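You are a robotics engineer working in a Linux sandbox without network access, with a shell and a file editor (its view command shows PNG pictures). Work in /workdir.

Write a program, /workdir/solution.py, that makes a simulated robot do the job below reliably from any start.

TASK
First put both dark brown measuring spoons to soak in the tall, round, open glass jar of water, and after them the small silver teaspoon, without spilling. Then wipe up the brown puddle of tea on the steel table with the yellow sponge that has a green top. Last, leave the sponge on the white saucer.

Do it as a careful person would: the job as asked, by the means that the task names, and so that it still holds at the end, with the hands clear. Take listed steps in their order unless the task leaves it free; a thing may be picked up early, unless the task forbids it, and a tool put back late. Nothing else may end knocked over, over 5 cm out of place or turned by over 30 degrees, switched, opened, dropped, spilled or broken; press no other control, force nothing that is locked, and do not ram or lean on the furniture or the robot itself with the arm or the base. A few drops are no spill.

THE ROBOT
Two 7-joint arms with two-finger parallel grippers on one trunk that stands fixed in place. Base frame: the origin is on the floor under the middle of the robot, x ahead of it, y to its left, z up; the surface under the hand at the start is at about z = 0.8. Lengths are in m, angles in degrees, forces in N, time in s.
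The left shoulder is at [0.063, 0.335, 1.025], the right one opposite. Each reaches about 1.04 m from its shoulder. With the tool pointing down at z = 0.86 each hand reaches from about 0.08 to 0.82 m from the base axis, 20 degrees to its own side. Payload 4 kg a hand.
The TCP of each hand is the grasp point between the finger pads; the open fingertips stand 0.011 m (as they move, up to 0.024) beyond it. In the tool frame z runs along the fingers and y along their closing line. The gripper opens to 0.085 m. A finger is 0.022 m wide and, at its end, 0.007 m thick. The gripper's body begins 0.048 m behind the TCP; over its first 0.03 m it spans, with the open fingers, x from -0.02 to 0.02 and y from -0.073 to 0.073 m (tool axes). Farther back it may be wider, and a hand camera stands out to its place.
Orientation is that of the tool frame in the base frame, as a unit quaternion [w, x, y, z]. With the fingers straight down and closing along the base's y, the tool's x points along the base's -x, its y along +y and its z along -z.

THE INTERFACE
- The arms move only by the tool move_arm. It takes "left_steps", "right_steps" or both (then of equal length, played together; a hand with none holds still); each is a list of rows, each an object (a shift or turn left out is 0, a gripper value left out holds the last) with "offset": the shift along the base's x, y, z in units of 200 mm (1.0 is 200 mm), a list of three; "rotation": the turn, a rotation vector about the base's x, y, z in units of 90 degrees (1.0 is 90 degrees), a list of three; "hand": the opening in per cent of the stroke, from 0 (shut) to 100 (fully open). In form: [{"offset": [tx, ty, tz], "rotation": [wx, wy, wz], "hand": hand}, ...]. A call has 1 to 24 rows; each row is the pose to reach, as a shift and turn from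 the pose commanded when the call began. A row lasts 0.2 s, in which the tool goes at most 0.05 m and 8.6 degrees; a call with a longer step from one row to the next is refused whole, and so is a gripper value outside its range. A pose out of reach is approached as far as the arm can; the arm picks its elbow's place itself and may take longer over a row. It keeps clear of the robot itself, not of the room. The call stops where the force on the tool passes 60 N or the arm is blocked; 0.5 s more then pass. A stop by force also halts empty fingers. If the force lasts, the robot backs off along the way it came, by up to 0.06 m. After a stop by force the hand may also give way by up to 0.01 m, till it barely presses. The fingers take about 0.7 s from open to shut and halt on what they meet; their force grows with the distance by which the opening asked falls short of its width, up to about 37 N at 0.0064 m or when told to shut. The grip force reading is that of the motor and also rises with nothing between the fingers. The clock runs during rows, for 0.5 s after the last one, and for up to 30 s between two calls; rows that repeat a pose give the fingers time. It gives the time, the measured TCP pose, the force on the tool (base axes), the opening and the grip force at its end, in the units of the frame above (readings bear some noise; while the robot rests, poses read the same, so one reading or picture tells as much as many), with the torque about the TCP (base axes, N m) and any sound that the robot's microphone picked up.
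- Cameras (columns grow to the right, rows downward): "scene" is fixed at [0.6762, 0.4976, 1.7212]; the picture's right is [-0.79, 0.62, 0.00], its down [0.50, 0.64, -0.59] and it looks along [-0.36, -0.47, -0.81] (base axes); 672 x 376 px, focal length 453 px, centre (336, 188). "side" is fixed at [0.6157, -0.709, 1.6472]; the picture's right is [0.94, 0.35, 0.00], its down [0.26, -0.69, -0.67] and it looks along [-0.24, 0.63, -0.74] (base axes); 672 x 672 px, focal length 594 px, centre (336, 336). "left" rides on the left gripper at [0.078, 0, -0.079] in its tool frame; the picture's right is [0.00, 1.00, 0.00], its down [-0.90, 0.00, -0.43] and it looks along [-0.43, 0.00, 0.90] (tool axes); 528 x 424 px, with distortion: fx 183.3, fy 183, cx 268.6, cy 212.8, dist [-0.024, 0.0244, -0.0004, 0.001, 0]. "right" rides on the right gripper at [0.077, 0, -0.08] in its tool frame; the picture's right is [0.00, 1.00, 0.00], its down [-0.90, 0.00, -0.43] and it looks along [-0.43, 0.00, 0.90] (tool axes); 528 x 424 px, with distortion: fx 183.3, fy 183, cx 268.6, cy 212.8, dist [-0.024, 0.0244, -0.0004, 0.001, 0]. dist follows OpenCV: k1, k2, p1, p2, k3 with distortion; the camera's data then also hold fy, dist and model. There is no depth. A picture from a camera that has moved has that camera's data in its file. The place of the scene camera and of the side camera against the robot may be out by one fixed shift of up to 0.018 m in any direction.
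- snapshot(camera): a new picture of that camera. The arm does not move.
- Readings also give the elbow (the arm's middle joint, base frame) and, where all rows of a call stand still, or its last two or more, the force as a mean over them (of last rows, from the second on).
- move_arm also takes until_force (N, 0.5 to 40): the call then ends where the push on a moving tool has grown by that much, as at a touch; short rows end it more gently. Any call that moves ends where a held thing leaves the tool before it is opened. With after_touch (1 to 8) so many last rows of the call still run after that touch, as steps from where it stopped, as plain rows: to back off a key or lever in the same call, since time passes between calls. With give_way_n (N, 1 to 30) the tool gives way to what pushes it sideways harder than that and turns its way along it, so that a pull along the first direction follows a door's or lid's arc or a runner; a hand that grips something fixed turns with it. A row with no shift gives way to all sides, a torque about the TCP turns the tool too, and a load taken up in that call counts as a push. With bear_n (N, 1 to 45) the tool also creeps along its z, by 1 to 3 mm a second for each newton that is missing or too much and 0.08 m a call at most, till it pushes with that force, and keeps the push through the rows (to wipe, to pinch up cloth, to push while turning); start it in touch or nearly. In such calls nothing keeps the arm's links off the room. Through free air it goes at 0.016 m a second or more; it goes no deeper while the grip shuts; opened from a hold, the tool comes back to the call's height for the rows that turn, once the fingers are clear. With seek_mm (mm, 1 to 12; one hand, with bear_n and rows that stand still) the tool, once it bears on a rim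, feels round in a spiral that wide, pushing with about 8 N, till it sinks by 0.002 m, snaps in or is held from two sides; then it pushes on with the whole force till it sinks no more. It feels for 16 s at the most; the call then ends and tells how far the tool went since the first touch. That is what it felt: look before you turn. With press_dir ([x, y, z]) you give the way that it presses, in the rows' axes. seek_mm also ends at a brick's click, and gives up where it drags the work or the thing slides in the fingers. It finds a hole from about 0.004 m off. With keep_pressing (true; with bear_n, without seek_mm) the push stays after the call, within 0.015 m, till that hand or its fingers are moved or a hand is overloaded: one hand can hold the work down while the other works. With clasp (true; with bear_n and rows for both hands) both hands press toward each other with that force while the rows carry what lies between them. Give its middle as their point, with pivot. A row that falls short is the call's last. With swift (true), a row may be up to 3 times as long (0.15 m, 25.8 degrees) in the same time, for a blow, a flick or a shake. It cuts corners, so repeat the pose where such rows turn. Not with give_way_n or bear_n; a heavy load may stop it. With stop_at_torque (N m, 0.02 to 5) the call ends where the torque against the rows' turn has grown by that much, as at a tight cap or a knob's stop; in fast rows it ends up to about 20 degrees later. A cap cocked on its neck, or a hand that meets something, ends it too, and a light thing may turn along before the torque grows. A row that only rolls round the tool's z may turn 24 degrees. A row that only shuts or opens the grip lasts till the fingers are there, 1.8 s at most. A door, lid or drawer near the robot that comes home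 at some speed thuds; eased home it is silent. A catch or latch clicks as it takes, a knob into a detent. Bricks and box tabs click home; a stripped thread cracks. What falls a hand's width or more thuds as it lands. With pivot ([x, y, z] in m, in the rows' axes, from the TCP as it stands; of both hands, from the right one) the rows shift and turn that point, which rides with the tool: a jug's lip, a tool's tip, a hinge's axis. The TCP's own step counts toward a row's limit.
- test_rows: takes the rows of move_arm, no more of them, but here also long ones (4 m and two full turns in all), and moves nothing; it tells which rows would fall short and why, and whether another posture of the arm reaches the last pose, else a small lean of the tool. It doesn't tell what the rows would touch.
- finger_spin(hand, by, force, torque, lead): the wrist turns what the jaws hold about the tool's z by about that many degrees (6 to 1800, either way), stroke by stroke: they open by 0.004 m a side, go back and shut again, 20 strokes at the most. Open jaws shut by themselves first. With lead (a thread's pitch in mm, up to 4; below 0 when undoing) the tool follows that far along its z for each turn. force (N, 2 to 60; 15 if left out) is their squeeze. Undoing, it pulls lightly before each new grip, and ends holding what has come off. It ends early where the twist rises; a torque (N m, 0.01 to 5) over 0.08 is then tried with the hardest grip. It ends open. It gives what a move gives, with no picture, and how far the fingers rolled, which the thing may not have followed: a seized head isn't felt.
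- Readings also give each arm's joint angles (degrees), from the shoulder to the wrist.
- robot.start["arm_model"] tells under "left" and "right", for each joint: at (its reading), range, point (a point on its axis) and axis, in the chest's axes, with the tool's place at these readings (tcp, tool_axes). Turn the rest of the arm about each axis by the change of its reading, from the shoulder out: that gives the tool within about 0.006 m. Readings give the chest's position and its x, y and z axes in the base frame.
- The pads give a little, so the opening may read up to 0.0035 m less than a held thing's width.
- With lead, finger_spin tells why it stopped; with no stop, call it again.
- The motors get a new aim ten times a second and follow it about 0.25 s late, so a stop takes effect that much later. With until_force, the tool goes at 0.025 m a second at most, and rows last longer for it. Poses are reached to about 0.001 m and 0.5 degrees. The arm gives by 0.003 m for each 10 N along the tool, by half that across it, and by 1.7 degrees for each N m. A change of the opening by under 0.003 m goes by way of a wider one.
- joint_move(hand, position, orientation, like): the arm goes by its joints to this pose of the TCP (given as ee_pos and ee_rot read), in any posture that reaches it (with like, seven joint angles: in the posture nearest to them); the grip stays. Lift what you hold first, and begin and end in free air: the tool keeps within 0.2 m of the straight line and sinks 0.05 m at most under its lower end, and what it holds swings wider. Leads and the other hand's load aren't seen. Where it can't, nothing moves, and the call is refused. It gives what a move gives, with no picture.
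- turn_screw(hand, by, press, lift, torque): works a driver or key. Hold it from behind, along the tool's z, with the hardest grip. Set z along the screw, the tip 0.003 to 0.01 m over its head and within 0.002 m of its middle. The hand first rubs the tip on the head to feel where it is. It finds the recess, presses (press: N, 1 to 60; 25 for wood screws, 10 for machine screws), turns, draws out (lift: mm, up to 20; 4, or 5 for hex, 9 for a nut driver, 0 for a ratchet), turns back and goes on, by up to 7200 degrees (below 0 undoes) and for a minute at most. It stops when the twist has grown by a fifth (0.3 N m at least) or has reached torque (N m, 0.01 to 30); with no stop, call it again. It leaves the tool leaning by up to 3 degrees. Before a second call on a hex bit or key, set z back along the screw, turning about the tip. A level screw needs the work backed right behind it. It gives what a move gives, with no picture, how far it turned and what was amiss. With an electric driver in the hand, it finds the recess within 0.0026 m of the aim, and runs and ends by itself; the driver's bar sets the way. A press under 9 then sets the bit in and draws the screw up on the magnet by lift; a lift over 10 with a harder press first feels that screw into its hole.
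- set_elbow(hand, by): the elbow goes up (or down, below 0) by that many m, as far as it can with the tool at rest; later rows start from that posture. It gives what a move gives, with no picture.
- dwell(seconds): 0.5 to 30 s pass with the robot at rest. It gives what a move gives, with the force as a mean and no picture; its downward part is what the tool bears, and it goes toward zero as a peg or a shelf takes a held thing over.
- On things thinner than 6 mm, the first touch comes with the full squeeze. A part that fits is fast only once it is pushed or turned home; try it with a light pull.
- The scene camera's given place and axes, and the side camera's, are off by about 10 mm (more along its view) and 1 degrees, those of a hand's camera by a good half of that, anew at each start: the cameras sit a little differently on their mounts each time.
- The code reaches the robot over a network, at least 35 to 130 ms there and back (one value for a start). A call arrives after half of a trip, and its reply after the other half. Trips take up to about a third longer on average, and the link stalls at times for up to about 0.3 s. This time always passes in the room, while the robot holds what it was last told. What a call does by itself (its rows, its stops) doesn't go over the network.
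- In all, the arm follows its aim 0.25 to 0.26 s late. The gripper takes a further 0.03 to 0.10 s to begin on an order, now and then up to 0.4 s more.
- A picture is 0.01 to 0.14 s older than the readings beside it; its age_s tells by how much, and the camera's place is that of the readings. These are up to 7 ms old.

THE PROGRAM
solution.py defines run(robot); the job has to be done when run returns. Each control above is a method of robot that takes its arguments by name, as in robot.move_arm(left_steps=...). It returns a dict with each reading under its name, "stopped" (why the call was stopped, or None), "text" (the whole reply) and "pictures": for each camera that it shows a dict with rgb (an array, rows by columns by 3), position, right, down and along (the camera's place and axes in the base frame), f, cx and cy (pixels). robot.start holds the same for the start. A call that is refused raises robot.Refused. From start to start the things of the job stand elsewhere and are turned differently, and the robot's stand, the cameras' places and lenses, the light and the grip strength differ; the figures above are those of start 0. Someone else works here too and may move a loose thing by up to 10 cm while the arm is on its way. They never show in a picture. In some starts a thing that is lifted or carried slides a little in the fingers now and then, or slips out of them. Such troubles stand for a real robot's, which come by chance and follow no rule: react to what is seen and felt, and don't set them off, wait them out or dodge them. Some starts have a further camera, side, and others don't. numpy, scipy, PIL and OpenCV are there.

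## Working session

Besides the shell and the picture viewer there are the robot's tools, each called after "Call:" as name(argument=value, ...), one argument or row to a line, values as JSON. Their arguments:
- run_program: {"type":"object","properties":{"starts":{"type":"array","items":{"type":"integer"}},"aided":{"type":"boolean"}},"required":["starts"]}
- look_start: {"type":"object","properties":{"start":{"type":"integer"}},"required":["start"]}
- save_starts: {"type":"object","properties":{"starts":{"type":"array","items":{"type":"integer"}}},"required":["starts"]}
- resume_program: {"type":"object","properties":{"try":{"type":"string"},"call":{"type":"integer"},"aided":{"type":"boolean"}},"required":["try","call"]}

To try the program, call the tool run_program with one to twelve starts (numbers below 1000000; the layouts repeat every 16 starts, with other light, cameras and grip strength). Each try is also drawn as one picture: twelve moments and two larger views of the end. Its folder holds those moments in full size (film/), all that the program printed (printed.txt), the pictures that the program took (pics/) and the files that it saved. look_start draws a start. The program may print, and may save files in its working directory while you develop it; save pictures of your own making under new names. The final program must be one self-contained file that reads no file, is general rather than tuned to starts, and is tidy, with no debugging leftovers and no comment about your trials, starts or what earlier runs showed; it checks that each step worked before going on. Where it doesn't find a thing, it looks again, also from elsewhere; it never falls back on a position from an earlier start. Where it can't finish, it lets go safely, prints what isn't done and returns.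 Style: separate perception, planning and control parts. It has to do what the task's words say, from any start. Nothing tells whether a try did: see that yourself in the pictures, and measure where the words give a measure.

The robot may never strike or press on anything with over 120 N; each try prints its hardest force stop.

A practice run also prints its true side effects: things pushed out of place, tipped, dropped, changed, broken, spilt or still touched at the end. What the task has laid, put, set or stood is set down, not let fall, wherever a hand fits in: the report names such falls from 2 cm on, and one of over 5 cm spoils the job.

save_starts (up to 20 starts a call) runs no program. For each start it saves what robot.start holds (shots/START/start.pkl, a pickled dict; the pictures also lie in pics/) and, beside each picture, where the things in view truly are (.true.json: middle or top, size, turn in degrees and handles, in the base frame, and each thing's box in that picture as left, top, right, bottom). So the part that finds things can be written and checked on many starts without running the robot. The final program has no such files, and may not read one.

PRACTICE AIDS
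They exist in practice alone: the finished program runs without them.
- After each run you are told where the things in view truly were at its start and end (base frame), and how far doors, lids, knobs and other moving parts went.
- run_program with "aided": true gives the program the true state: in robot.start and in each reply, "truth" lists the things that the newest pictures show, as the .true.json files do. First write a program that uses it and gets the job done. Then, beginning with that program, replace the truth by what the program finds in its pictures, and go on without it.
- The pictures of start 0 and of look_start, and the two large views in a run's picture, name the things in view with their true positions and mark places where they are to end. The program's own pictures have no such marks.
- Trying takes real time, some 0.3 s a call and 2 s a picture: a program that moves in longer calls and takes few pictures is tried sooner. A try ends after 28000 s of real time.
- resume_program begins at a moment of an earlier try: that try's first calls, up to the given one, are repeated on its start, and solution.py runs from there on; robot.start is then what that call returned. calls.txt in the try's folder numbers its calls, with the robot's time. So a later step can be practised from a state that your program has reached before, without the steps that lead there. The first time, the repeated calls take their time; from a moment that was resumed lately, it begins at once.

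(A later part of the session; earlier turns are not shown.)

```bash
cd /workdir && cat src/e_ctl.py src/x_spy.py
```

```text
# ======================================================================================
# Control
# ======================================================================================

class Setback(Exception):
    """A step did not work out; the table has to be looked at again."""


@dataclass
class Load:
    """What a hand holds: points on it in the tool frame, the grasp that took it, and where the hand last had it."""
    points: np.ndarray
    grasp: Grasp
    last_pose: np.ndarray


class Arm:
    """Moves one arm through poses and keeps its latest readings."""

    MAX_ROWS = 20

    def __init__(self, robot, side):
        self.robot, self.side = robot, side
        self.reply = robot.start
        self.mount = stated_mount(robot.start["pictures"][side], self.pose)
        self.load = None

    def view(self):
        return View(self.robot.snapshot(camera=self.side)["pictures"][self.side], self.pose, self.mount)

    def reading(self, name):
        return self.reply[f"{self.side}_{name}"]

    @property
    def opening(self):
        return self.reading("opening")

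    @property
    def pose(self):
        """The measured pose."""
        w, x, y, z = self.reading("ee_rot")
        turned = Rotation.from_quat([x, y, z, w]) * Rotation.from_euler("y", 180, degrees=True)
        yaw, roll, pitch = turned.as_euler("ZXY", degrees=True)
        pose = np.array([*self.reading("ee_pos"), yaw, -pitch, roll])
        swing = bearing(pose[:3] - WRIST_TO_TCP * tool_axes(pose)[:, 2] - shoulder(self.side))
        rough = rough_yaw(self.side, MIRROR[self.side] * swing, self.reading("joint angles")[6])
        pose[3] = rough + wrap(yaw - rough)
        return pose

    @property
    def line(self):
        """Shoulder, elbow, wrist and TCP."""
        pose = self.pose
        return np.array([shoulder(self.side), self.reading("elbow"), pose[:3] - WRIST_TO_TCP * tool_axes(pose)[:, 2], pose[:3]])

    @property
    def body(self):
        """Points on the hand and on what it holds, in the tool frame."""
        return np.vstack([hand_points(self.opening), *([self.load.points] if self.load else [])])

    def is_at(self, pose, tolerance, turn_tolerance):
        turned = Rotation.from_matrix(tool_axes(pose) @ tool_axes(self.pose).T).magnitude()
        return np.linalg.norm(pose[:3] - self.pose[:3]) < tolerance and np.degrees(turned) < turn_tolerance

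    def play(self, poses, opening=None, **options):
        """One call of move_arm. Returns why it did not get to the last pose, or None."""
        offsets = (poses[:, :3] - self.pose[:3]) / 0.2
        turns = Rotation.from_matrix(tool_axes(poses) @ tool_axes(self.pose).T).as_rotvec(degrees=True) / 90
        rows = [{"offset": offset.tolist(), "rotation": rotation.tolist()} for offset, rotation in zip(offsets, turns)]
        if opening is not None:
            rows[0]["hand"] = stroke_percent(opening)
        try:
            self.reply = self.robot.move_arm(**{f"{self.side}_steps": rows}, **options)
        except self.robot.Refused as refusal:
            return str(refusal)
        stopped = self.reply["stopped"]
        if self.load:
            self.load.last_pose = self.pose
            if self.opening < 0.002 or "left the tool" in (stopped or ""):
                self.load, stopped = None, "what it held slipped out"
        if not stopped and not self.is_at(poses[-1], 0.02 if "bear_n" in options else 0.007, 3.0):
            stopped = "the arm fell short"
        return stopped

    def follow(self, waypoints, step=None, turn_step=7.5, opening=None, **options):
        """Goes through the waypoints, easing in and out. Returns why it did not arrive, or None."""
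        waypoints = np.vstack([self.pose, waypoints])
        lengths = path_lengths(waypoints, step or (0.03 if self.load else 0.04), turn_step)
        if lengths[-1] < 0.07 and opening is None:
            return None
        calls = int(np.ceil(lengths[-1] / (self.MAX_ROWS - 2)))
        for begin, end in itertools.pairwise(np.linspace(0, lengths[-1], calls + 1)):
            rows = np.arange(int(np.ceil(end - begin)) + 2)
            speed = np.minimum(np.minimum(rows + 1, rows[::-1] + 1) / 3, 1)
            poses = poses_along(waypoints, lengths, begin + (end - begin) * np.cumsum(speed) / speed.sum())
            if stopped := self.play(poses, opening, **options):
                return stopped
            opening = None
        return None

    def move(self, waypoints, **options):
        if stopped := self.follow(waypoints, **options):
            raise Setback(f"the {self.side} arm did not arrive: {stopped}")

    def touch(self, waypoints, step, force=2.5):
        """Creeps through the waypoints; True if it met something on the way."""
        stopped = self.follow(waypoints, step=step, turn_step=2.0, until_force=force)
        if stopped and "as much as was asked" not in stopped:
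            raise Setback(f"the {self.side} arm did not arrive: {stopped}")
        return bool(stopped)

    def rise(self, height):
        self.move(shifted(self.pose, dz=height), step=0.015)

    def trim(self, goal):
        """Takes out what the arm is off by, at the end of a move."""
        if not self.is_at(goal, 0.0015, 1.0):
            self.move(goal, step=0.01)

    def straighten(self):
        """The elbow creeps round from move to move, but the plans count on it being up. Needs free air."""
        if abs(self.reading("joint angles")[2]) > 30:
            with contextlib.suppress(self.robot.Refused):
                self.reply = self.robot.joint_move(
                    hand=self.side, position=list(self.reading("ee_pos")), orientation=list(self.reading("ee_rot")),
                    like=np.nan_to_num(joint_angles(self.side, self.pose)[0]).tolist())

    def set_opening(self, opening):
        self.reply = self.robot.move_arm(**{f"{self.side}_steps": [{"hand": stroke_percent(opening)}]})

    def let_go(self, opening):
        self.load = None
        self.set_opening(opening)


def stroke_percent(opening):
    return float(np.clip(100 * opening / FULL_OPENING, 0, 100))



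import pickle,time,traceback,sys
LOG=[];OUT=open('dbg.txt','w')
np.set_printoptions(precision=4,suppress=True,linewidth=250)
def D(*a): print(*a,file=OUT,flush=True)
def chain():
    f=sys._getframe(2); n=[]
    while f:
        if isinstance(f.f_locals.get('self'),Job) and not f.f_code.co_name.startswith('<'): n.append(f.f_code.co_name)
        f=f.f_back
    return [x for x in n if x not in('go','look','go_to_look','look_down_on','travel','persist')] or ['-']
class Spy:
    def __init__(s,robot):
        s.r=robot; s.start=robot.start; s.Refused=robot.Refused; s.last=robot.start
        for c,p in s.start['pictures'].items(): s.keep(c,'start',p,s.start)
    def keep(s,c,tag,pic,r):
        T=r.get('truth'); T=T['things'] if isinstance(T,dict) else T
        LOG.append(dict(cam=c,tag=tag,pic=pic,truth=T,read={a:v for a,v in s.last.items() if a not in('pictures','text','truth')},
            mount={a.side:a.mount for a in JOB[0].arms} if JOB else None,scene=plain(JOB[0].scene) if JOB else None))
        if T and tag not in('start','sweep'): D('    truth',[(t['name'][:5],t['centre'],t.get('yaw'),t.get('tilt')) for t in T if any(n in t['name'] for n in('spoon','jar','sponge','saucer'))])
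    def __getattr__(s,n):
        def f(**k):
            r=getattr(s.r,n)(**k); tag=chain()[0]
            if n=='snapshot':
                D(f"  pic {len(LOG)} {k['camera']} {tag}"); s.keep(k['camera'],tag,r['pictures'][k['camera']],r)
            else:
                s.last=r; h='left' if 'left_steps' in k or k.get('hand')=='left' else 'right'
                D(f"  {r['time']:6.1f} {tag[:14]:14} {h[0]} {len(k.get(h+'_steps',[])):2} {''.join(x[0].upper() for x in k if 'steps' not in x):1} p{r[h+'_ee_pos']} q{[round(x) for x in r[h+'_joint angles']]} F{r[h+'_force']} w{r[h+'_opening']} g{r[h+'_grasp_force']} {(r['stopped'] or '')[:80]} {r.get('sound','')}")
            return r
        return f
def plain(x):
    if isinstance(x,SpoonKind): return x.name+('' if x.bowl_depth>0 else ' down')
    if isinstance(x,Hold): return dict(kind=plain(x.kind),axes=x.axes,origin=x.origin)
    if hasattr(x,'__dataclass_fields__'): return {k:plain(getattr(x,k)) for k in x.__dataclass_fields__}
    if isinstance(x,(list,tuple)): return [plain(v) for v in x]
    return x
def brief(x):
    if isinstance(x,Spoon): return f'{plain(x.kind)}{x.place}'
    if isinstance(x,Hold): return f'hold bowl{x.bowl} end{x.end} ang {x.angle:.1f}'
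    if isinstance(x,(list,tuple)): return '['+', '.join(brief(v) for v in x)+']'
    if isinstance(x,np.ndarray) and x.size>40: return f'{x.shape} mean {x.mean(0)}'
    if isinstance(x,Outline): return 'outline'
    if isinstance(x,float): return f'{x:.3f}'
    return ' '.join(str(x).split())
def traced(name):
    g=globals()[name]
    def f(*a,**k):
        t=time.process_time(); r=g(*a,**k); D(f'    {name} {brief(r)} ({time.process_time()-t:.1f}s)')
        if name=='find_hold' and LOG: LOG[-1]['hold']=plain(a[1])
        return r
    globals()[name]=f
for _n in [n for n in list(globals()) if n.startswith('find_')]+'locate still_there sponge_in_fingers plan_dip spoon_grasp sponge_grasp saucer_grasp wiping_strokes'.split(): traced(_n)
JOB=[]
_init=Job.__init__
def _j(s,robot): _init(s,robot); JOB[:]=[s]
Job.__init__=_j
_si=Setback.__init__
def _s(s,*a): _si(s,*a); D('SETBACK',*a)
Setback.__init__=_s
_run=run
def run(robot):
    LOG.clear(); JOB.clear(); spy=Spy(robot)
    try: _run(spy)
    except Exception: D(traceback.format_exc()); print('EXC',traceback.format_exc()[-400:])
    print('t',spy.last['time'])
    for e in LOG: e['pic']={**e['pic'],'rgb':cv2.imencode('.png',e['pic']['rgb'])[1]}
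    pickle.dump(LOG,open('log.pkl','wb'))
```

```bash
cd /workdir && cat src/f_job.py; cat ed.py
```

```text
# ======================================================================================
# The job
# ======================================================================================

SPOONS_TO_SOAK = {MEASURING_SPOON: 2, TEASPOON: 1}
WIPING_FORCE = 6.0
ABOVE_SPONGE = -0.28

# Poses (x, y, z, yaw, pitch) from which the hand cameras see the table; the sets are used in turn.
SURVEYS = (
    {"right": ((0.45, -0.22, 1.12, -60, 0), (0.58, -0.10, 1.10, -180, -10), (0.40, -0.36, 1.10, -180, 0)),
     "left": ((0.45, 0.25, 1.12, 60, 0), (0.60, 0.22, 1.10, 180, -10), (0.36, 0.12, 1.10, 180, 0),
              (0.38, 0.42, 1.10, 180, 0))},
    {"right": ((0.55, -0.36, 1.11, -150, 0), (0.56, -0.02, 1.11, -220, 0), (0.34, -0.12, 1.10, -150, 0)),
     "left": ((0.56, 0.42, 1.11, 150, 0), (0.58, 0.08, 1.11, 220, 0), (0.44, 0.18, 1.10, 270, 0),
              (0.32, 0.28, 1.10, 150, 0))},
)


def needed(thing, trouble):
    if thing is None:
        raise Setback(trouble)
    return thing


class Job:
    """The left hand does the spoons and the right hand the sponge. Each step can be run again after a setback."""

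    def __init__(self, robot):
        self.robot = robot
        self.left, self.right = self.arms = Arm(robot, "left"), Arm(robot, "right")
        self.scene = Scene()
        self.soaking = {kind.name: 0 for kind in SPOONS_TO_SOAK}
        self.last_load = {}
        self.surveys = itertools.cycle(SURVEYS)
        self.sidesteps = (0.012 * np.append(heading(angle), 0) for angle in itertools.count(0, 137))

    # ---- Getting about ----

    def space(self, arm, *handled):
        other = self.right if arm is self.left else self.left
        return Space(self.scene, arm.side, other.line, arm.load and arm.load.points, handled)

    def cruise(self, arm):
        return LOW_CRUISE if arm is self.right and arm.load else HIGH_CRUISE

    def go(self, arm, way, opening=None):
        arm.move(needed(way, f"the {arm.side} hand has no free way"), opening=opening)
        if not arm.load and arm.pose[2] > HANDLES_TOP_Z + 0.07:
            arm.straighten()

    def travel(self, arm, goal, *handled, opening=None):
        self.go(arm, self.space(arm, *handled).route(arm.pose, goal, arm.body, self.cruise(arm)), opening)

    def park(self, arm):
        outward = -MIRROR[arm.side]
        goal = np.array([0.45, 0.42 * outward, 1.13, outward * np.clip(outward * arm.pose[3], 60, 270), 0, 0])
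        if not arm.is_at(goal, 0.06, 15):
            self.travel(arm, goal)

    def go_to_look(self, arm, targets, spots, liked_yaw=None, opening=None):
        self.go(arm, way_to_look(self.space(arm), arm.pose, arm.body, self.cruise(arm), targets, spots, liked_yaw,
                                 lowest=-0.15 if arm.load else -0.55), opening)

    def look(self, arm, targets, spots, **options):
        """A view of the targets from near the first good spot, never twice from the very same place."""
        self.go_to_look(arm, targets, spots + next(self.sidesteps), **options)
        return arm.view().down_to(ABOVE_SPONGE) if arm.load else arm.view()

    def look_down_on(self, arm, middle, radius, heights=(0.24, 0.3), **options):
        outward = bearing(middle - shoulder(arm.side)[:2])
        return self.look(arm, ring(middle, radius, TABLE_Z), spots_over(middle, heights, outward), **options)

    def look_from_both_sides(self, arm, targets, heights, **options):
        """Two views, from a little to the left and to the right of the targets."""
        middle = targets[:, :2].mean(0)
        outward = bearing(middle - shoulder(arm.side)[:2])
        return [self.look(arm, targets, spots_over(middle + aside * heading(outward + 90), heights, outward), **options)
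                for aside in (0.045, -0.045)]

    # ---- Finding the things ----

    def sweep(self):
        """Views of the whole table, for each arm."""
        views = {arm: [] for arm in self.arms}
        survey = next(self.surveys)
        for arm in (self.right, self.left):
            for pose in np.pad(survey[arm.side], ((0, 0), (0, 1))):
                with contextlib.suppress(Setback):
                    self.go(arm, self.space(arm).route(arm.pose, pose, hand_points(FULL_OPENING), HIGH_CRUISE), FULL_OPENING)
                    views[arm].append(arm.view())
            self.park(arm)
        return views

    def get_bearings(self):
        """The first look at the table, which also calibrates the hand cameras."""
        first = {arm: View(self.robot.start["pictures"][arm.side], arm.pose, arm.mount) for arm in self.arms}
        calibrations = {arm: Calibration([first[arm], *views]) for arm, views in self.sweep().items()}

        def all_views():
            return [view.with_mount(camera.mount) for camera in calibrations.values() for view in camera.views]

        landmarks = find_landmarks(all_views())
        for arm, camera in calibrations.items():
            camera.refine(landmarks)
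            arm.mount = camera.mount
        self.find_things(all_views())

    def find_things(self, views):
        scene = self.scene
        if (jar := find_jar(views, TABLE_GRID, scene.jar)) is not None:
            scene.jar = jar
        if (saucer := find_saucer(views, TABLE_GRID)) is not None:
            scene.saucer = saucer
        scene.sponge = find_sponge(views, TABLE_GRID, scene.saucer) or scene.sponge
        scene.spoons = []
        for kind, count in SPOONS_TO_SOAK.items():
            if count > self.soaking[kind.name]:
                scene.spoons += find_spoons(views, kind, TABLE_GRID, count - self.soaking[kind.name], scene)
        if scene.puddle is None:
            scene.puddle = find_puddle(views, scene.sponge)
        scene.note_open_ground()

    def look_into_jar(self):
        """Two views from over the jar, which tell where it is and how the measuring spoons stand in it."""
        scene, jar = self.scene, needed(self.scene.jar, "the jar is not found")
        targets = np.vstack([ring(jar, JAR_RADIUS, TABLE_Z), [[*jar, JAR_RIM_Z]]])
        views = self.look_from_both_sides(self.left, targets, (0.37, 0.41), liked_yaw=180)
        scene.jar = needed(find_jar(views, grid_round(jar, 0.17), jar), "the jar is not where it was")
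        scene.standing = find_standing(views, scene.jar)
        return views

    # ---- The spoons ----

    def soak_spoons(self):
        """Sees to it that all spoons soak in the jar, one kind after the other."""
        needed(self.scene.jar, "the jar is not found")
        if self.last_load:
            self.look_into_jar()
        for kind, count in SPOONS_TO_SOAK.items():
            while self.soaking[kind.name] < count:
                if spoon := self.look_at_spoon(kind):
                    self.dip_spoon(self.pick_spoon(kind, spoon))
                elif not self.fell_into_jar(kind):
                    raise Setback(f"no {kind.name} is found")
                self.soaking[kind.name] += 1
                self.check_spoons_soak()

    def fell_into_jar(self, kind):
        """For a spoon that is not found on the table. Silver hardly shows in the jar, so its last place has to tell."""
        if kind.name not in self.last_load:
            return False
        if kind.dark:
            return len(self.scene.standing) > self.soaking[kind.name]
        pose = self.last_load[kind.name].last_pose
        return distance(pose, self.scene.jar) < 0.1 and pose[2] > JAR_RIM_Z - 0.03

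    def check_spoons_soak(self):
        """Each spoon that was put in has to be seen in the jar, or else nowhere round it."""
        scene = self.scene
        self.park(self.right)
        views = self.look_into_jar()
        for kind in SPOONS_TO_SOAK:
            if self.soaking[kind.name] > (len(scene.standing) if kind.dark else 0):
                known = scene.lying(kind)
                seen = find_spoons(views, kind, grid_round(scene.jar, 0.24), len(known) + 1, scene)
                if any(all(distance(spoon.middle, other.middle) > 0.02 for other in known) for spoon in seen):
                    self.soaking[kind.name] -= 1
                    raise Setback(f"a {kind.name} did not stay in the jar")

    def look_at_spoon(self, kind):
        """The leftmost spoon of this kind as it lies now, seen from close by; None if there is none."""
        scene = self.scene
        spoon = best_of((spoon.middle[1], spoon) for spoon in scene.lying(kind))
        if spoon is None:
            return None
        view = self.look(self.left, [spoon.point(0), spoon.point(kind.length)],
                         spots_over(spoon.middle, (0.24, 0.3), spoon.angle), liked_yaw=(spoon.angle + 180) % 360)
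        seen = find_spoons([view], kind, grid_round(spoon.middle, 0.22), len(scene.lying(kind)), scene)
        scene.update_spoons(seen)
        return best_of((-distance(other.middle, spoon.middle), other) for other in seen)

    def pick_spoon(self, kind, spoon):
        arm, name = self.left, kind.name
        for _ in range(3):
            grasp = needed(spoon_grasp(self.space(arm, spoon), spoon), f"the hand can't get at the {name}")
            if self.straddle(spoon, grasp):
                return self.pinch(spoon, grasp)
            arm.rise(0.05)
            spoon = needed(self.look_at_spoon(kind), f"the {name} is not where it was")
        raise Setback(f"the fingers don't get round the {name}")

    def straddle(self, spoon, grasp):
        """Brings the fingertips down to the table; True if the spoon's handle lies between them."""
        arm = self.left
        self.travel(arm, grasp.above(0.04), spoon, opening=grasp.opening)
        arm.trim(grasp.above(0.04))
        if arm.touch(grasp.above(0.005), 0.005):
            return False
        arm.touch(grasp.above(-0.005), 0.001)
        return (arm.pose[2] < grasp.pose[2] + 0.002
                and still_there(arm.view().down_to(0.28), SPOON_OUTLINES[spoon.kind], spoon.place, 0.004))

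    def pinch(self, spoon, grasp):
        arm, kind = self.left, spoon.kind
        arm.move(shifted(arm.pose, dz=0.0008), step=0.002)
        arm.set_opening(0)
        if abs(arm.opening - kind.width(kind.grip_at)) > 0.004:
            arm.set_opening(grasp.opening)
            raise Setback(f"the fingers missed the {kind.name}")
        hold = Hold.taken(spoon, grasp.pose)
        arm.load = self.last_load[kind.name] = Load(hold.points(), grasp, arm.pose)
        self.scene.spoons.remove(spoon)
        arm.rise(0.05)
        return hold

    def jar_has_moved(self):
        jar, view = self.scene.jar, self.right.view()
        if still_there(view, WATER_OUTLINE, np.append(jar, 0), 0.004):
            return False
        self.scene.jar = needed(find_jar([view], grid_round(jar, 0.17), jar), "the jar is not where it was")
        return distance(jar, self.scene.jar) > 0.005

    def dip_spoon(self, hold):
        """Lowers the spoon into the jar, bowl first and as far as the hand fits, and lets go there.

        The right camera watches the jar, which the left one can't see meanwhile.
        """
        arm, yaw, blocked = self.left, None, []
        for _ in range(8):
            dip = needed(plan_dip(self.space(arm, self.scene.jar), hold, yaw, blocked), "the spoon has no way into the jar")
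            yaw = dip.release[3]
            self.travel(arm, dip.over)
            arm.trim(dip.over)
            self.go_to_look(self.right, ring(self.scene.jar, 0.08, WATER_Z), spots_beside_jar(self.scene.jar, yaw))
            jar_moved = self.jar_has_moved()
            planned, hold = hold, needed(find_hold(arm.view(), hold), "the spoon is not seen in the fingers")
            arm.load.points = hold.points()
            if jar_moved or np.linalg.norm(hold.bowl - planned.bowl) > 0.003:
                continue
            arm.touch(dip.release, 0.005)
            short = arm.pose[2] - dip.release[2]
            if short > 0.01 and dip.bowl_z + short > WATER_Z - 0.015:
                blocked.append(dip.spot)
            elif not self.jar_has_moved():
                arm.let_go(release_opening(hold))
                return arm.rise(0.08)
            arm.move(dip.over, step=0.015)
        raise Setback("the spoon does not go down into the jar")

    # ---- The sponge ----

    def pick_sponge(self, tea=None):
        arm, scene = self.right, self.scene
        self.park(self.left)
        sponge = needed(scene.sponge, "the sponge is not found")
        for _ in range(3):
            view = self.look_down_on(arm, sponge.middle, 0.055, opening=FULL_OPENING)
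            sponge = scene.sponge = needed(find_sponge([view], grid_round(sponge.middle, 0.19), scene.saucer),
                                           "the sponge is not where it was")
            handled = (sponge, scene.saucer) if sponge.raised else (sponge,)
            grasp = needed(sponge_grasp(self.space(arm, *handled), sponge, tea), "the hand can't get at the sponge")
            self.travel(arm, grasp.above(0.045), *handled)
            if (still_there(arm.view().down_to(0.4), SPONGE_OUTLINES[sponge.bottom_z], sponge.place, 0.004)
                    and not arm.touch(grasp.pose, 0.005)):
                arm.set_opening(SPONGE_SQUEEZE)
                arm.load, scene.sponge = Load(sponge_points(), grasp, arm.pose), None
                arm.rise(0.04)
                return self.check_sponge_held()
            arm.move(grasp.above(0.06), step=0.015)
        raise Setback("the fingers don't get round the sponge")

    def check_sponge_held(self):
        if not sponge_in_fingers(self.right.view()):
            raise Setback("the sponge does not sit well in the fingers")

    def wipe_up(self):
        arm = self.right
        tea = puddle = needed(self.scene.puddle, "the puddle is not found")
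        if not arm.load:
            self.pick_sponge(tea)
        for _ in range(4):
            strokes = needed(wiping_strokes(self.space(arm), tea, arm.pose[3], arm.load.grasp.pose[4]),
                             "there is no room to wipe")
            self.travel(arm, shifted(strokes[0], dz=0.035))
            if not arm.touch(shifted(strokes[0], dz=-0.006), 0.003):
                raise Setback("the sponge did not meet the table")
            arm.move(shifted(strokes[1:], dz=arm.pose[2] - strokes[0, 2]), step=0.01, bear_n=WIPING_FORCE)
            arm.rise(0.05)
            self.check_sponge_held()
            tea = find_tea_left(self.look_from_both_sides(arm, ring(puddle.mean(0), 0.05, TABLE_Z), (0.25, 0.3)), puddle)
            if not len(tea):
                return
        raise Setback("tea is still left on the table")

    def leave_sponge_on_saucer(self):
        arm, scene = self.right, self.scene
        needed(scene.saucer, "the saucer is not found")
        if not arm.load:
            self.pick_sponge()
        for _ in range(3):
            view = self.look_down_on(arm, scene.saucer, 0.06, heights=(0.27, 0.32))
            scene.saucer = needed(find_saucer([view], grid_round(scene.saucer, 0.2)), "the saucer is not where it was")
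            grasp = needed(saucer_grasp(self.space(arm, scene.saucer), arm.pose[3], arm.load.grasp.pose[4]),
                           "the hand can't get over the saucer")
            self.travel(arm, grasp.above(0.045), scene.saucer)
            if still_there(arm.view().down_to(ABOVE_SPONGE), SAUCER_OUTLINE, np.append(scene.saucer, 0), 0.006):
                self.set_down(arm, grasp)
                return self.check_sponge_on_saucer()
        raise Setback("the saucer is not under the sponge")

    def check_sponge_on_saucer(self):
        scene = self.scene
        views, grid = [self.look_down_on(self.right, scene.saucer, SAUCER_RADIUS)], grid_round(scene.saucer, 0.2)
        scene.saucer = needed(find_saucer(views, grid), "the saucer is not where it was")
        scene.sponge = needed(find_sponge(views, grid, scene.saucer), "the sponge is not seen on the saucer")
        if distance(scene.sponge.middle, scene.saucer) > 0.022:
            raise Setback("the sponge is off the saucer's middle")

    # ---- Setting down, and starting over ----

    def set_down(self, arm, grasp):
        """Lowers what the hand holds till it rests, and only then opens."""
        arm.touch(grasp.above(-0.015), 0.003, force=2.0)
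        arm.move(shifted(arm.pose, dz=0.0012), step=0.002)
        arm.let_go(grasp.opening)
        arm.rise(0.06)

    def clear_hands(self):
        """Puts back what a hand holds, and takes both hands away from the table."""
        for arm in (self.right, self.left):
            with contextlib.suppress(Setback):
                if arm.pose[2] < HANDLES_TOP_Z + 0.1:
                    arm.rise(0.04)
                if arm.load:
                    self.travel(arm, arm.load.grasp.above(0.05))
                    self.set_down(arm, arm.load.grasp)
            for _ in range(2):
                with contextlib.suppress(Setback):
                    self.park(arm)

    def persist(self, step, tries):
        """Runs a step; after a setback it looks the table over and runs it again. True once it has worked."""
        for attempt in range(tries):
            try:
                if attempt:
                    self.clear_hands()
                    self.find_things([view for views in self.sweep().values() for view in views])
                step()
                return True
            except Setback as setback:
                print(f"Setback: {setback}.")
        self.clear_hands()
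        return False


def run(robot):
    job = Job(robot)
    steps = (("find the things", job.get_bearings, 2),
             ("put all the spoons to soak", job.soak_spoons, 14),
             ("wipe up the tea", job.wipe_up, 7),
             ("leave the sponge on the saucer", job.leave_sponge_on_saucer, 7))
    not_done = [name for name, step, tries in steps if not job.persist(step, tries)]
    job.clear_hands()
    print("Not done: " + "; ".join(not_done) + "." if not_done else "The job is done.")
def sub(f,a,b):
    f='/workdir/src/'+f; s=open(f).read(); assert s.count(a)==1,(f,a,s.count(a)); open(f,'w').write(s.replace(a,b))
def between(f,a,b,new):
    f='/workdir/src/'+f; s=open(f).read(); assert s.count(a)==1,(f,a,s.count(a)); i=s.index(a); j=s.index(b,i+1) if b else len(s); open(f,'w').write(s[:i]+new+s[j:])
```

```bash
cd /workdir && cat fake.py fake2.py
```

```text
"""kinematic stand-in for the robot with stubbed perception, to catch plain errors before a real run"""
import sys,pickle,json,numpy as np,time,copy,types,traceback
from scipy.spatial.transform import Rotation as Rot
def module():
    M=types.ModuleType('M'); sys.modules['M']=M
    exec(compile(''.join(open('src/'+f).read() for f in 'a_head.py b_kin.py c_see.py d_plan.py e_ctl.py f_job.py'.split()),'solution.py','exec'),M.__dict__); return M
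M=module(); np.set_printoptions(precision=3,suppress=True,linewidth=200)
PUD={0:(.589,-.127),1:(.588,-.126),2:(.639,-.126),3:(.64,-.177),4:(.688,-.074),5:(.639,-.177),6:(.589,-.127),7:(.69,-.178),8:(.639,-.127),9:(.639,-.077),10:(.639,-.126),11:(.636,-.175)}
def layout(n):
    T={}
    for c in('scene','side','left','right'):
        for t in json.load(open(f'shots/{n}/pics/000_{c}.true.json'))['things']: T[(t['name'],tuple(t['centre']))]=t
    sc=M.Scene()
    for t in T.values():
        c=np.array(t['centre'][:2])
        if t['name']=='measuring spoon': sc.spoons.append(M.Spoon(M.MEASURING_SPOON,c,t['yaw']))
        if t['name']=='teaspoon': sc.spoons.append(M.Spoon(M.TEASPOON,c,t['yaw']))
        if 'jar' in t['name']: sc.jar=c
        if t['name']=='saucer': sc.saucer=c
        if t['name']=='sponge':
            k=np.array(t['corners'])[:,:2]; e=max([k[1]-k[0],k[2]-k[1]],key=np.linalg.norm); sc.sponge=M.Sponge(c,float(M.bearing(e)),0.8)
    g=M.grid_round(np.array(PUD.get(n,(.64,-.127))),0.04); sc.puddle=g[M.distance(g,g.mean((0,1)))<0.038]
    return sc
class Fake:
    class Refused(Exception): pass
    def __init__(s,n,verbose):
        s.start=pickle.load(open(f'shots/{n}/start.pkl','rb')); s.s=dict(s.start); s.s['stopped']=None; s.v=verbose; s.sc=layout(n); s.worst=99
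    def snapshot(s,camera): return dict(pictures={camera:s.start['pictures'][camera]})
    def joint_move(s,**k): return s.s
    def move_arm(s,left_steps=None,right_steps=None,**k):
        h='left' if left_steps else 'right'; rows=left_steps or right_steps; assert len(rows)<=24
        q=s.s[h+'_ee_rot']; R0=Rot.from_quat([*q[1:],q[0]]); p0=np.array(s.s[h+'_ee_pos']); pp,Rp=p0,R0; s.s=dict(s.s); s.s['stopped']=None
        for r in rows:
            p=p0+0.2*np.array(r.get('offset',[0,0,0])); R=Rot.from_rotvec(np.array(r.get('rotation',[0,0,0]))*np.pi/2)*R0
            assert np.linalg.norm(p-pp)<=0.05 and np.degrees((R*Rp.inv()).magnitude())<=8.6,(np.linalg.norm(p-pp),np.degrees((R*Rp.inv()).magnitude())); pp,Rp=p,R
            if 'hand' in r: s.s[h+'_opening']=r['hand']*0.00085 or s.width
            if 'until_force' in k and (M.placed(np.array([*p,0,0,0]),np.zeros((1,3)))[0,0]+R.apply(M.hand_points(s.s[h+'_opening'] if h=='left' else 0.047)[:6]))[:,2].min()<(-0.0005+0.8 if h=='left' else 0.8055): s.s['stopped']='as much as was asked'; break
        q=R.as_quat(); s.s[h+'_ee_pos']=np.round(p,4).tolist(); s.s[h+'_ee_rot']=[q[3],*q[:3]]
        yaw,roll,pitch=(R*Rot.from_euler('y',180,degrees=True)).as_euler('ZXY',degrees=True); po=np.array([*p,yaw,-pitch,roll])
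        j=s.s[h+'_joint angles']=M.joint_angles(h,po)[0].tolist(); s.s[h+'_elbow']=(M.shoulder(h)+M.turn(2,M.MIRROR[h]*j[0])@M.turn(1,j[1])@[0,0,M.UPPER_ARM]).tolist(); s.s['time']+=0.2*len(rows)+0.5
        if s.v: print(f"{s.s['time']:6.1f}",h[0],len(rows),po,np.round(j),sys._getframe(4).f_code.co_name)
        return s.s
def one(n,verbose=False):
    f=Fake(n,verbose); sc=f.sc; out=[]; st={'n':0}
    class Cal:
        def __init__(s,v): s.views=v; s.mount=v[0].mount
        def refine(s,l): pass
    M.Calibration=Cal; M.find_landmarks=lambda v:[]
    M.find_jar=lambda *a:sc.jar; M.find_saucer=lambda *a:sc.saucer; M.find_puddle=lambda *a:sc.puddle
    def fs(v,g,s):
        if sys._getframe(1).f_code.co_name=='check_sponge_on_saucer': return M.Sponge(sc.saucer,0,0.81)
        return sc.sponge
    M.find_sponge=fs
    M.find_spoons=lambda v,kind,g,count,scene:[copy.copy(x) for x in (scene.lying(kind) if len(v)<3 else sc.lying(kind))][:count]
    M.still_there=lambda *a:True; M.sponge_in_fingers=lambda v:True; M.find_hold=lambda v,h:h; M.find_tea_left=lambda *a:[]
    def stand(v,jar):
        st['n']+=1
        return [np.array([[-0.025,0.01,0.824],[0.052,-0.02,0.973]]),np.array([[0.01,0.024,0.824],[0.01,-0.055,0.973]])][:st['n']]
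    M.find_standing=stand
    pd=M.plan_dip
    def plan(*a):
        t=time.process_time(); d=pd(*a); out.append(f'dip {d and d.release} bz {d and round(d.bowl_z,3)} {time.process_time()-t:.1f}s'); return d
    wr=M.winding_route; sg,pg=M.spoon_grasp,M.sponge_grasp
    def spg(sp,x):
        g=sg(sp,x); f.width=x.kind.width(x.kind.grip_at)
        if g and (abs(M.wrap(g.pose[3]-180-x.angle))>1 or g.pose[4:].any()): out.append(f'odd {x.kind.name} skew {M.wrap(g.pose[3]-180-x.angle):.0f} {g.pose[4:]}')
        return g
    def pgg(sp,x,tea):
        t=time.process_time(); g=pg(sp,x,tea)
        if g and (abs(M.wrap(g.pose[3]-x.angle,180))>1 or g.pose[4:].any()): out.append(f'odd sponge skew {M.wrap(g.pose[3]-x.angle,180):.0f} {g.pose[4:]} {time.process_time()-t:.1f}s')
        return g
    M.spoon_grasp,M.sponge_grasp=spg,pgg
    def wind(*a):
        t=time.process_time(); d=wr(*a); out.append(f"wind {a[0]} {d and np.array(d).round(2).tolist()} {time.process_time()-t:.1f}s"); return d
    M.winding_route=wind; M.plan_dip=plan; M.print=lambda *a:out.append(' '.join(map(str,a))); t=time.process_time()
    try: M.run(f)
    except Exception: out.append(traceback.format_exc())
    M.plan_dip=pd; M.winding_route=wr; M.spoon_grasp,M.sponge_grasp=sg,pg
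    return f"== {n} t {f.s['time']:.0f} cpu {time.process_time()-t:.0f}\n  "+'\n  '.join(out)
if __name__=='__main__':
    a=[int(x) for x in sys.argv[1:]]
    if len(a)==1: print(one(a[0],True))
    else:
        from multiprocessing import Pool
        for o in Pool(2).map(one,a or range(16)): print(o)
import fake,numpy as np,sys,itertools
M=fake.M; base=fake.layout
def rand(n):
    r=np.random.default_rng(n); off=r.choice([-0.05,0,0.05],2)
    U=lambda x0,x1,y0,y1: np.array([r.uniform(x0,x1),r.uniform(y0,y1)])+off
    while True:
        sc=M.Scene(); sc.spoons=[M.Spoon(M.MEASURING_SPOON,np.array([0.422,0.199])+off,0.),M.Spoon(M.MEASURING_SPOON,np.array([0.419,0.128])+off,0.),M.Spoon(M.TEASPOON,U(0.33,0.55,0.25,0.58),r.uniform(-180,180))]
        sc.jar=U(0.5,0.79,-0.06,0.42); sc.sponge=M.Sponge(U(0.32,0.62,-0.3,0.19),r.uniform(0,180),0.8); sc.saucer=U(0.35,0.69,-0.5,-0.14)
        pud=np.array([0.639,-0.127])+off; g=M.grid_round(pud,0.04); sc.puddle=g[M.distance(g,pud)<0.04]
        B=list(sc.blocks())+[(0,pud,pud,0.04,0)]
        if all(a[0] is b[0] or M.segment_distance(np.linspace(a[1],a[2],20),b[1],b[2]).min()-a[3]-b[3]>0.015 for a,b in itertools.combinations(B,2)): return sc
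class F(fake.Fake):
    def __init__(s,n,v):
        fake.layout=lambda k:rand(n); super().__init__(n%16,v)
Base=fake.Fake; fake.Fake=F
def one(n):
    o=fake.one(n); sc=rand(n)
    if 'Setback' in o or 'Trace' in o: o+=f"\n  L jar {sc.jar} tea {sc.spoons[2].place} m {sc.spoons[0].middle} sponge {sc.sponge.place} saucer {sc.saucer}"
    return o
if __name__=='__main__':
    a=[int(x) for x in sys.argv[1:]]
    if len(a)==1: print(fake.one(a[0],True))
    else:
        from multiprocessing import Pool
        for o in Pool(2).imap(one,range(*a) if len(a)==2 else a): print(o,flush=True)
```

```bash
cd /workdir && cat t19.py t16.py pv.py showlog.py; python t19.py 'runs/01[345]_*' 2>&1 | tail -40
```

```text
import sys,glob,re,ast,numpy as np
exec(''.join(open('src/'+f).read() for f in('a_head.py','b_kin.py')))
np.set_printoptions(precision=0,suppress=True,linewidth=200)
def axis(t): return np.array([*(np.cos(np.radians(t[3]))*heading(t[2])),-np.sin(np.radians(t[3]))])
rows=[]; SETS=[]
for d in sorted(sum((glob.glob(a) for a in sys.argv[1:]),[])):
    L=open(d+'/dbg.txt').read().split('\n'); T=None; dips=[]; last=None
    for i,l in enumerate(L):
        if l.startswith('    truth') and 'glass' in l: T=ast.literal_eval(l[10:])
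        if 'plan_dip Dip' in l: last=[float(x) for x in re.findall(r'-?\d+\.\d*',l)]
        if re.search(r'dip_spoon +l  1 ',l):
            T2=next((ast.literal_eval(m[10:]) for m in L[i:] if m.startswith('    truth') and 'glass' in m),None); dips.append((last,T,T2))
    if len(dips)!=3: continue
    c=lambda T:np.array([*[t for t in T if t[0]=='glass'][0][1][:2],0])
    inj=lambda T,n:[t for t in T if t[0]==n and distance(t[1],c(T))<0.08]
    (d1,_,A),(d2,_,B),(d3,C,E)=dips
    s1=inj(A,'measu')[0]; R=turn(2,-s1[2]); rel=lambda p,T:R@(np.array(p)-c(T))*1000
    M=inj(B,'measu'); M.sort(key=lambda t:abs(wrap(t[2]-s1[2]))+abs(t[3]-s1[3])); t=inj(C,'teasp')[0]
    bowl=lambda t,T,k:rel(np.array(t[1])+k*axis(t),T); tb=bowl(t,C,0.06)
    mv=max(min(np.linalg.norm(bowl(a,B,k)-bowl(b,E,k)) for b in inj(E,'measu')) for a in M for k in (0.075,-0.09))
    rows.append((min(distance(tb,bowl(m,B,0.075)) for m in M),f"{d[5:]:12} dip2 dyaw {wrap(d2[3]-180-s1[2]):4.0f} p{d2[4]:3.0f} r{d2[5]:3.0f} spot {(R@[*d2[6:8],0]*1000)[:2]} -> bowl {bowl(M[1],B,0.075)} end {bowl(M[1],B,-0.095)[:2]} | tea at {tb[:2]} tilt {t[3]} shake {mv:3.0f} jar {distance(c(B),c(E))*1000:.0f}"))
    SETS.append((d,c(B)[:2],[np.array([np.array(m[1])+k*axis(m)-c(B) for k in (0.075,-0.095)]) for m in M],c(A)[:2],[np.array([np.array(s1[1])+k*axis(s1)-c(A) for k in (0.075,-0.095)])]))
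for k,r in sorted(rows): print('%3.0f'%k,r)
import pickle; pickle.dump(SETS,open('sets.pkl','wb'))
import sys,glob,re,ast,numpy as np
np.set_printoptions(precision=3,suppress=True,linewidth=200)
for d in sorted(sum((glob.glob(a) for a in sys.argv[1:]),[])):
    L=open(d+'/dbg.txt').read().split('\n'); T=None; dip=None; out=[]
    for i,l in enumerate(L):
        if l.startswith('    truth'): T=ast.literal_eval(l[10:])
        if 'plan_dip Dip' in l: dip=l
        if re.search(r'dip_spoon +l  1 ',l):
            T2=next((ast.literal_eval(m[10:]) for m in L[i:] if m.startswith('    truth') and 'glass' in m),None)
            j=[t for t in T if t[0]=='glass']; j2=[t for t in T2 if t[0]=='glass']
            if not j: continue
            j=j[0];j2=j2[0]; c=np.array([*j[1][:2],0]); c2=np.array([*j2[1][:2],0])
            F=re.search(r'F(\[.*?\])',l).group(1)
            mv=np.linalg.norm(c2-c)*1000; dy=(j2[2]-j[2]+180)%360-180
            sp=lambda T,c:[(t[0][0],*np.round((np.array(t[1])-c)*1000).astype(int).tolist(),int(t[2]),t[3]) for t in T if t[0] in('measu','teasp') and np.hypot(*(np.array(t[1])-c)[:2])<0.08]
            a=sp(T,c); b=sp(T2,c2)
            if mv>1.2 or abs(dy)>1 or any(x[0]=='t' for x in a): print(d[5:],f'moved {mv:.0f} {dy:.0f}',F,'\n     ',a,'\n     ',b)
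import pickle,sys,time,glob
exec(''.join(open('src/'+f).read() for f in('a_head.py','b_kin.py','c_see.py')))
from showlog import load,bgr,montage
np.set_printoptions(precision=3,suppress=True,linewidth=200)
def truths(L,idx):
    d={}
    for i in idx:
        for t in L[i].get('truth') or []:
            d[(t['name'],round(t['centre'][1],2) if 'meas' in t['name'] else 0)]=t
    return list(d.values())
def get(T,n): return [t for t in T if t['name']==n or n=='jar' and 'jar' in t['name']]
def splace(t):
    k=TEASPOON if 'tea' in t['name'] else MEASURING_SPOON
    return np.array([*(np.array(t['centre'][:2])-(0 if k is TEASPOON else 0.001)*heading(t['yaw'])),t['yaw']])
def draw(im,view,o,col=(0,0,255),k=1):
    for p in view.project(o.points if hasattr(o,'points') else o): cv2.circle(im,tuple(np.round((p*k+(k-1)/2)*16).astype(int)),8,col,-1,cv2.LINE_AA,4)
def big(e,k=2,g=0.7): return cv2.resize(bgr(e,g),None,fx=k,fy=k,interpolation=cv2.INTER_CUBIC)
def tpose(e):
    r=e['read']; c=e['cam']; w,x,y,z=r[c+'_ee_rot']
    yaw,roll,pitch=(Rotation.from_quat([x,y,z,w])*Rotation.from_euler('y',180,degrees=True)).as_euler('ZXY',degrees=True)
    return np.array([*r[c+'_ee_pos'],yaw,-pitch,roll])


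def calib(L,side,tags=('start','s'),n=5):
    E=[e for e in L if e['cam']==side and e['tag'] in tags and e['read'][side+'_opening']>0.083][:n]
    m0=stated_mount(E[0]['pic'],tpose(E[0]))
    V=[View(e['pic'],tpose(e),m0) for e in E]; m=Calibration(V); W=[v.with_mount(m.mount) for v in V]
    o=SPOON_OUTLINES[MEASURING_SPOON]; th=[]
    if side=='left': th+=[(o,p) for p in search(W,o,ground_grid((0.15,-0.2),(0.65,0.65)),np.arange(-20,21,4),2)]
    else: th+=[(SAUCER_OUTLINE,p) for p in search(W,SAUCER_OUTLINE,ground_grid((0.15,-0.65),(0.9,0.2)),count=1)]
    m.refine(th); return m.mount
import os
MOUNTS=pickle.load(open('mounts5.pkl','rb')) if os.path.exists('mounts5.pkl') else {}
def view(L,i,n):
    e=L[i]; return View(e['pic'],tpose(e),MOUNTS[n,e['cam']])
def pmap(f,x):
    from multiprocessing import Pool
    cv2.setNumThreads(1)
    with Pool(2) as P: return P.map(f,x)
def lview(L,i):
    e=L[i]; return View(e['pic'],tpose(e),e['mount'][e['cam']])
import sys,pickle
from mont import *
def load(d):
    L=pickle.load(open(d+'/log.pkl','rb'))
    for e in L:
        if e['pic']['rgb'].ndim<3: e['pic']['rgb']=cv2.imdecode(e['pic']['rgb'],1)
    return L
def bgr(e,g=0.7):
    a=e['pic']['rgb'][...,::-1]
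    return np.clip(255*(a/255.)**g,0,255).astype(np.uint8)
if __name__=='__main__':
    L=load(sys.argv[1]); idx=[int(x) for x in sys.argv[4:]] or range(len(L))
    cv2.imwrite('v/a.png',montage([bgr(L[i]) for i in idx],int(sys.argv[2]),float(sys.argv[3]),[f"{i} {L[i]['cam']} {L[i]['tag']}" for i in idx]))
  7 015_start33  dip2 dyaw  -32 p 80 r  0 spot [ 2. 22.] -> bowl [ -5.  18. 818.] end [-11.  18.] | tea at [-5. 25.] tilt 72 shake  50 jar 7
 11 013_start3   dip2 dyaw   30 p 84 r  0 spot [ 3. 25.] -> bowl [  4.  23. 821.] end [-49.  -6.] | tea at [15. 24.] tilt 85 shake  57 jar 3
 11 014_start16  dip2 dyaw  -56 p 76 r  8 spot [  6. -26.] -> bowl [  7. -23. 820.] end [-2. 48.] | tea at [ 12. -13.] tilt 74 shake  14 jar 0
 15 015_start37  dip2 dyaw   38 p 73 r -8 spot [ 6. 17.] -> bowl [  3.  19. 818.] end [-10. -44.] | tea at [-11.  20.] tilt 69 shake  72 jar 1
 15 015_start32  dip2 dyaw  -57 p 76 r  8 spot [  5. -26.] -> bowl [  2. -19. 818.] end [-5. 41.] | tea at [13. -8.] tilt 73 shake  65 jar 77
 15 015_start42  dip2 dyaw   20 p 80 r -8 spot [ 3. 22.] -> bowl [ -1.  21. 821.] end [-32. -18.] | tea at [-16.  24.] tilt 73 shake  23 jar 0
 16 013_start0   dip2 dyaw  -63 p 73 r  8 spot [  7. -25.] -> bowl [  7. -22. 819.] end [-3. 46.] | tea at [ -9. -24.] tilt 73 shake  27 jar 0
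 16 013_start8   dip2 dyaw  -63 p 76 r  8 spot [  7. -25.] -> bowl [  8. -26. 820.] end [-6. 50.] | tea at [ -8. -26.] tilt 79 shake  49 jar 0
 19 014_start12  dip2 dyaw   36 p 83 r  0 spot [ -0. -25.] -> bowl [-13. -22. 820.] end [ -4. -23.] | tea at [14. 19.] tilt 70 shake  32 jar 0
 22 015_start39  dip2 dyaw   11 p 79 r -8 spot [11. 22.] -> bowl [ -5.  21. 821.] end [-32. -11.] | tea at [ 10. -22.] tilt 73 shake  19 jar 0
 23 014_start15  dip2 dyaw  -29 p 80 r  8 spot [  3. -25.] -> bowl [  8. -23. 820.] end [-5. 48.] | tea at [-15. -19.] tilt 85 shake   1 jar 0
 24 015_start41  dip2 dyaw  -16 p 84 r  0 spot [ 1. 21.] -> bowl [ -8.  19. 822.] end [-52.  19.] | tea at [24. 19.] tilt 73 shake  11 jar 0
 25 014_start19  dip2 dyaw   39 p 85 r  0 spot [-1. 25.] -> bowl [ -2.  23. 822.] end [-45. -12.] | tea at [26. 20.] tilt 73 shake  15 jar 0
 26 014_start21  dip2 dyaw   31 p 76 r -8 spot [ 3. 25.] -> bowl [ 11.  25. 820.] end [-14. -53.] | tea at [-14.  22.] tilt 73 shake  14 jar 0
 26 013_start9   dip2 dyaw  -26 p 86 r  0 spot [-5. 25.] -> bowl [-14.  24. 821.] end [-46.  20.] | tea at [  9. -24.] tilt 73 shake   1 jar 0
 26 014_start17  dip2 dyaw  -29 p 86 r  0 spot [ 1. 22.] -> bowl [ 28.  15. 826.] end [-38.   7.] | tea at [ 15. -28.] tilt 73 shake  11 jar 0
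 26 014_start20  dip2 dyaw   22 p 81 r -8 spot [ 2. 22.] -> bowl [  6.  25. 821.] end [-37. -25.] | tea at [ 10. -24.] tilt 79 shake   7 jar 0
 26 014_start10  dip2 dyaw   29 p 81 r  0 spot [ -3. -25.] -> bowl [ -2. -22. 821.] end [-40. -26.] | tea at [ 9. 25.] tilt 71 shake  38 jar 0
 27 014_start18  dip2 dyaw    8 p 86 r  0 spot [9. 6.] -> bowl [  1. -23. 819.] end [-46.  -9.] | tea at [-4. 24.] tilt 71 shake  21 jar 0
 28 015_start43  dip2 dyaw   10 p 84 r  0 spot [ -1. -21.] -> bowl [ -2. -16. 822.] end [-55. -17.] | tea at [ 24. -22.] tilt 72 shake  18 jar 0
 28 013_start5   dip2 dyaw   14 p 89 r  0 spot [ 6. 17.] -> bowl [ -5.  19. 821.] end [-54.  13.] | tea at [  3. -26.] tilt 79 shake   6 jar 0
 30 015_start36  dip2 dyaw   24 p 86 r  0 spot [ -1. -22.] -> bowl [ -8. -21. 821.] end [-49. -21.] | tea at [ 3. 23.] tilt 71 shake   2 jar 0
 31 014_start13  dip2 dyaw  -35 p 85 r  0 spot [-1. 25.] -> bowl [-10.  24. 821.] end [-40.  23.] | tea at [  5. -25.] tilt 73 shake   1 jar 0
 34 013_start1   dip2 dyaw  -31 p 86 r  0 spot [-3. 25.] -> bowl [-12.  31. 844.] end [-38.  45.] | tea at [  6. -26.] tilt 73 shake   1 jar 0
 34 013_start2   dip2 dyaw    6 p 86 r  0 spot [ 5. -4.] -> bowl [-12.  20. 818.] end [-22.  15.] | tea at [32.  3.] tilt 78 shake  11 jar 0
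 35 015_start38  dip2 dyaw  -22 p 88 r  0 spot [-6. 24.] -> bowl [-20.  25. 822.] end [-49.  21.] | tea at [ -1. -26.] tilt 74 shake   5 jar 0
 35 014_start14  dip2 dyaw   30 p 84 r  0 spot [ -3. -25.] -> bowl [ -9. -31. 844.] end [-39. -46.] | tea at [ 1. 25.] tilt 73 shake  40 jar 0
 35 014_start23  dip2 dyaw    8 p 83 r  0 spot [ 7. 21.] -> bowl [  5.  24. 822.] end [-51.   8.] | tea at [ -3. -27.] tilt 73 shake  13 jar 0
 36 015_start35  dip2 dyaw   30 p 85 r  0 spot [  1. -22.] -> bowl [ -4. -22. 820.] end [-45. -21.] | tea at [ 6. 31.] tilt 76 shake  26 jar 0
 37 013_start6   dip2 dyaw  -40 p 68 r  0 spot [ 5. 22.] -> bowl [ 31.  -7. 827.] end [-34.  23.] | tea at [  1. -31.] tilt 72 shake   2 jar 0
```

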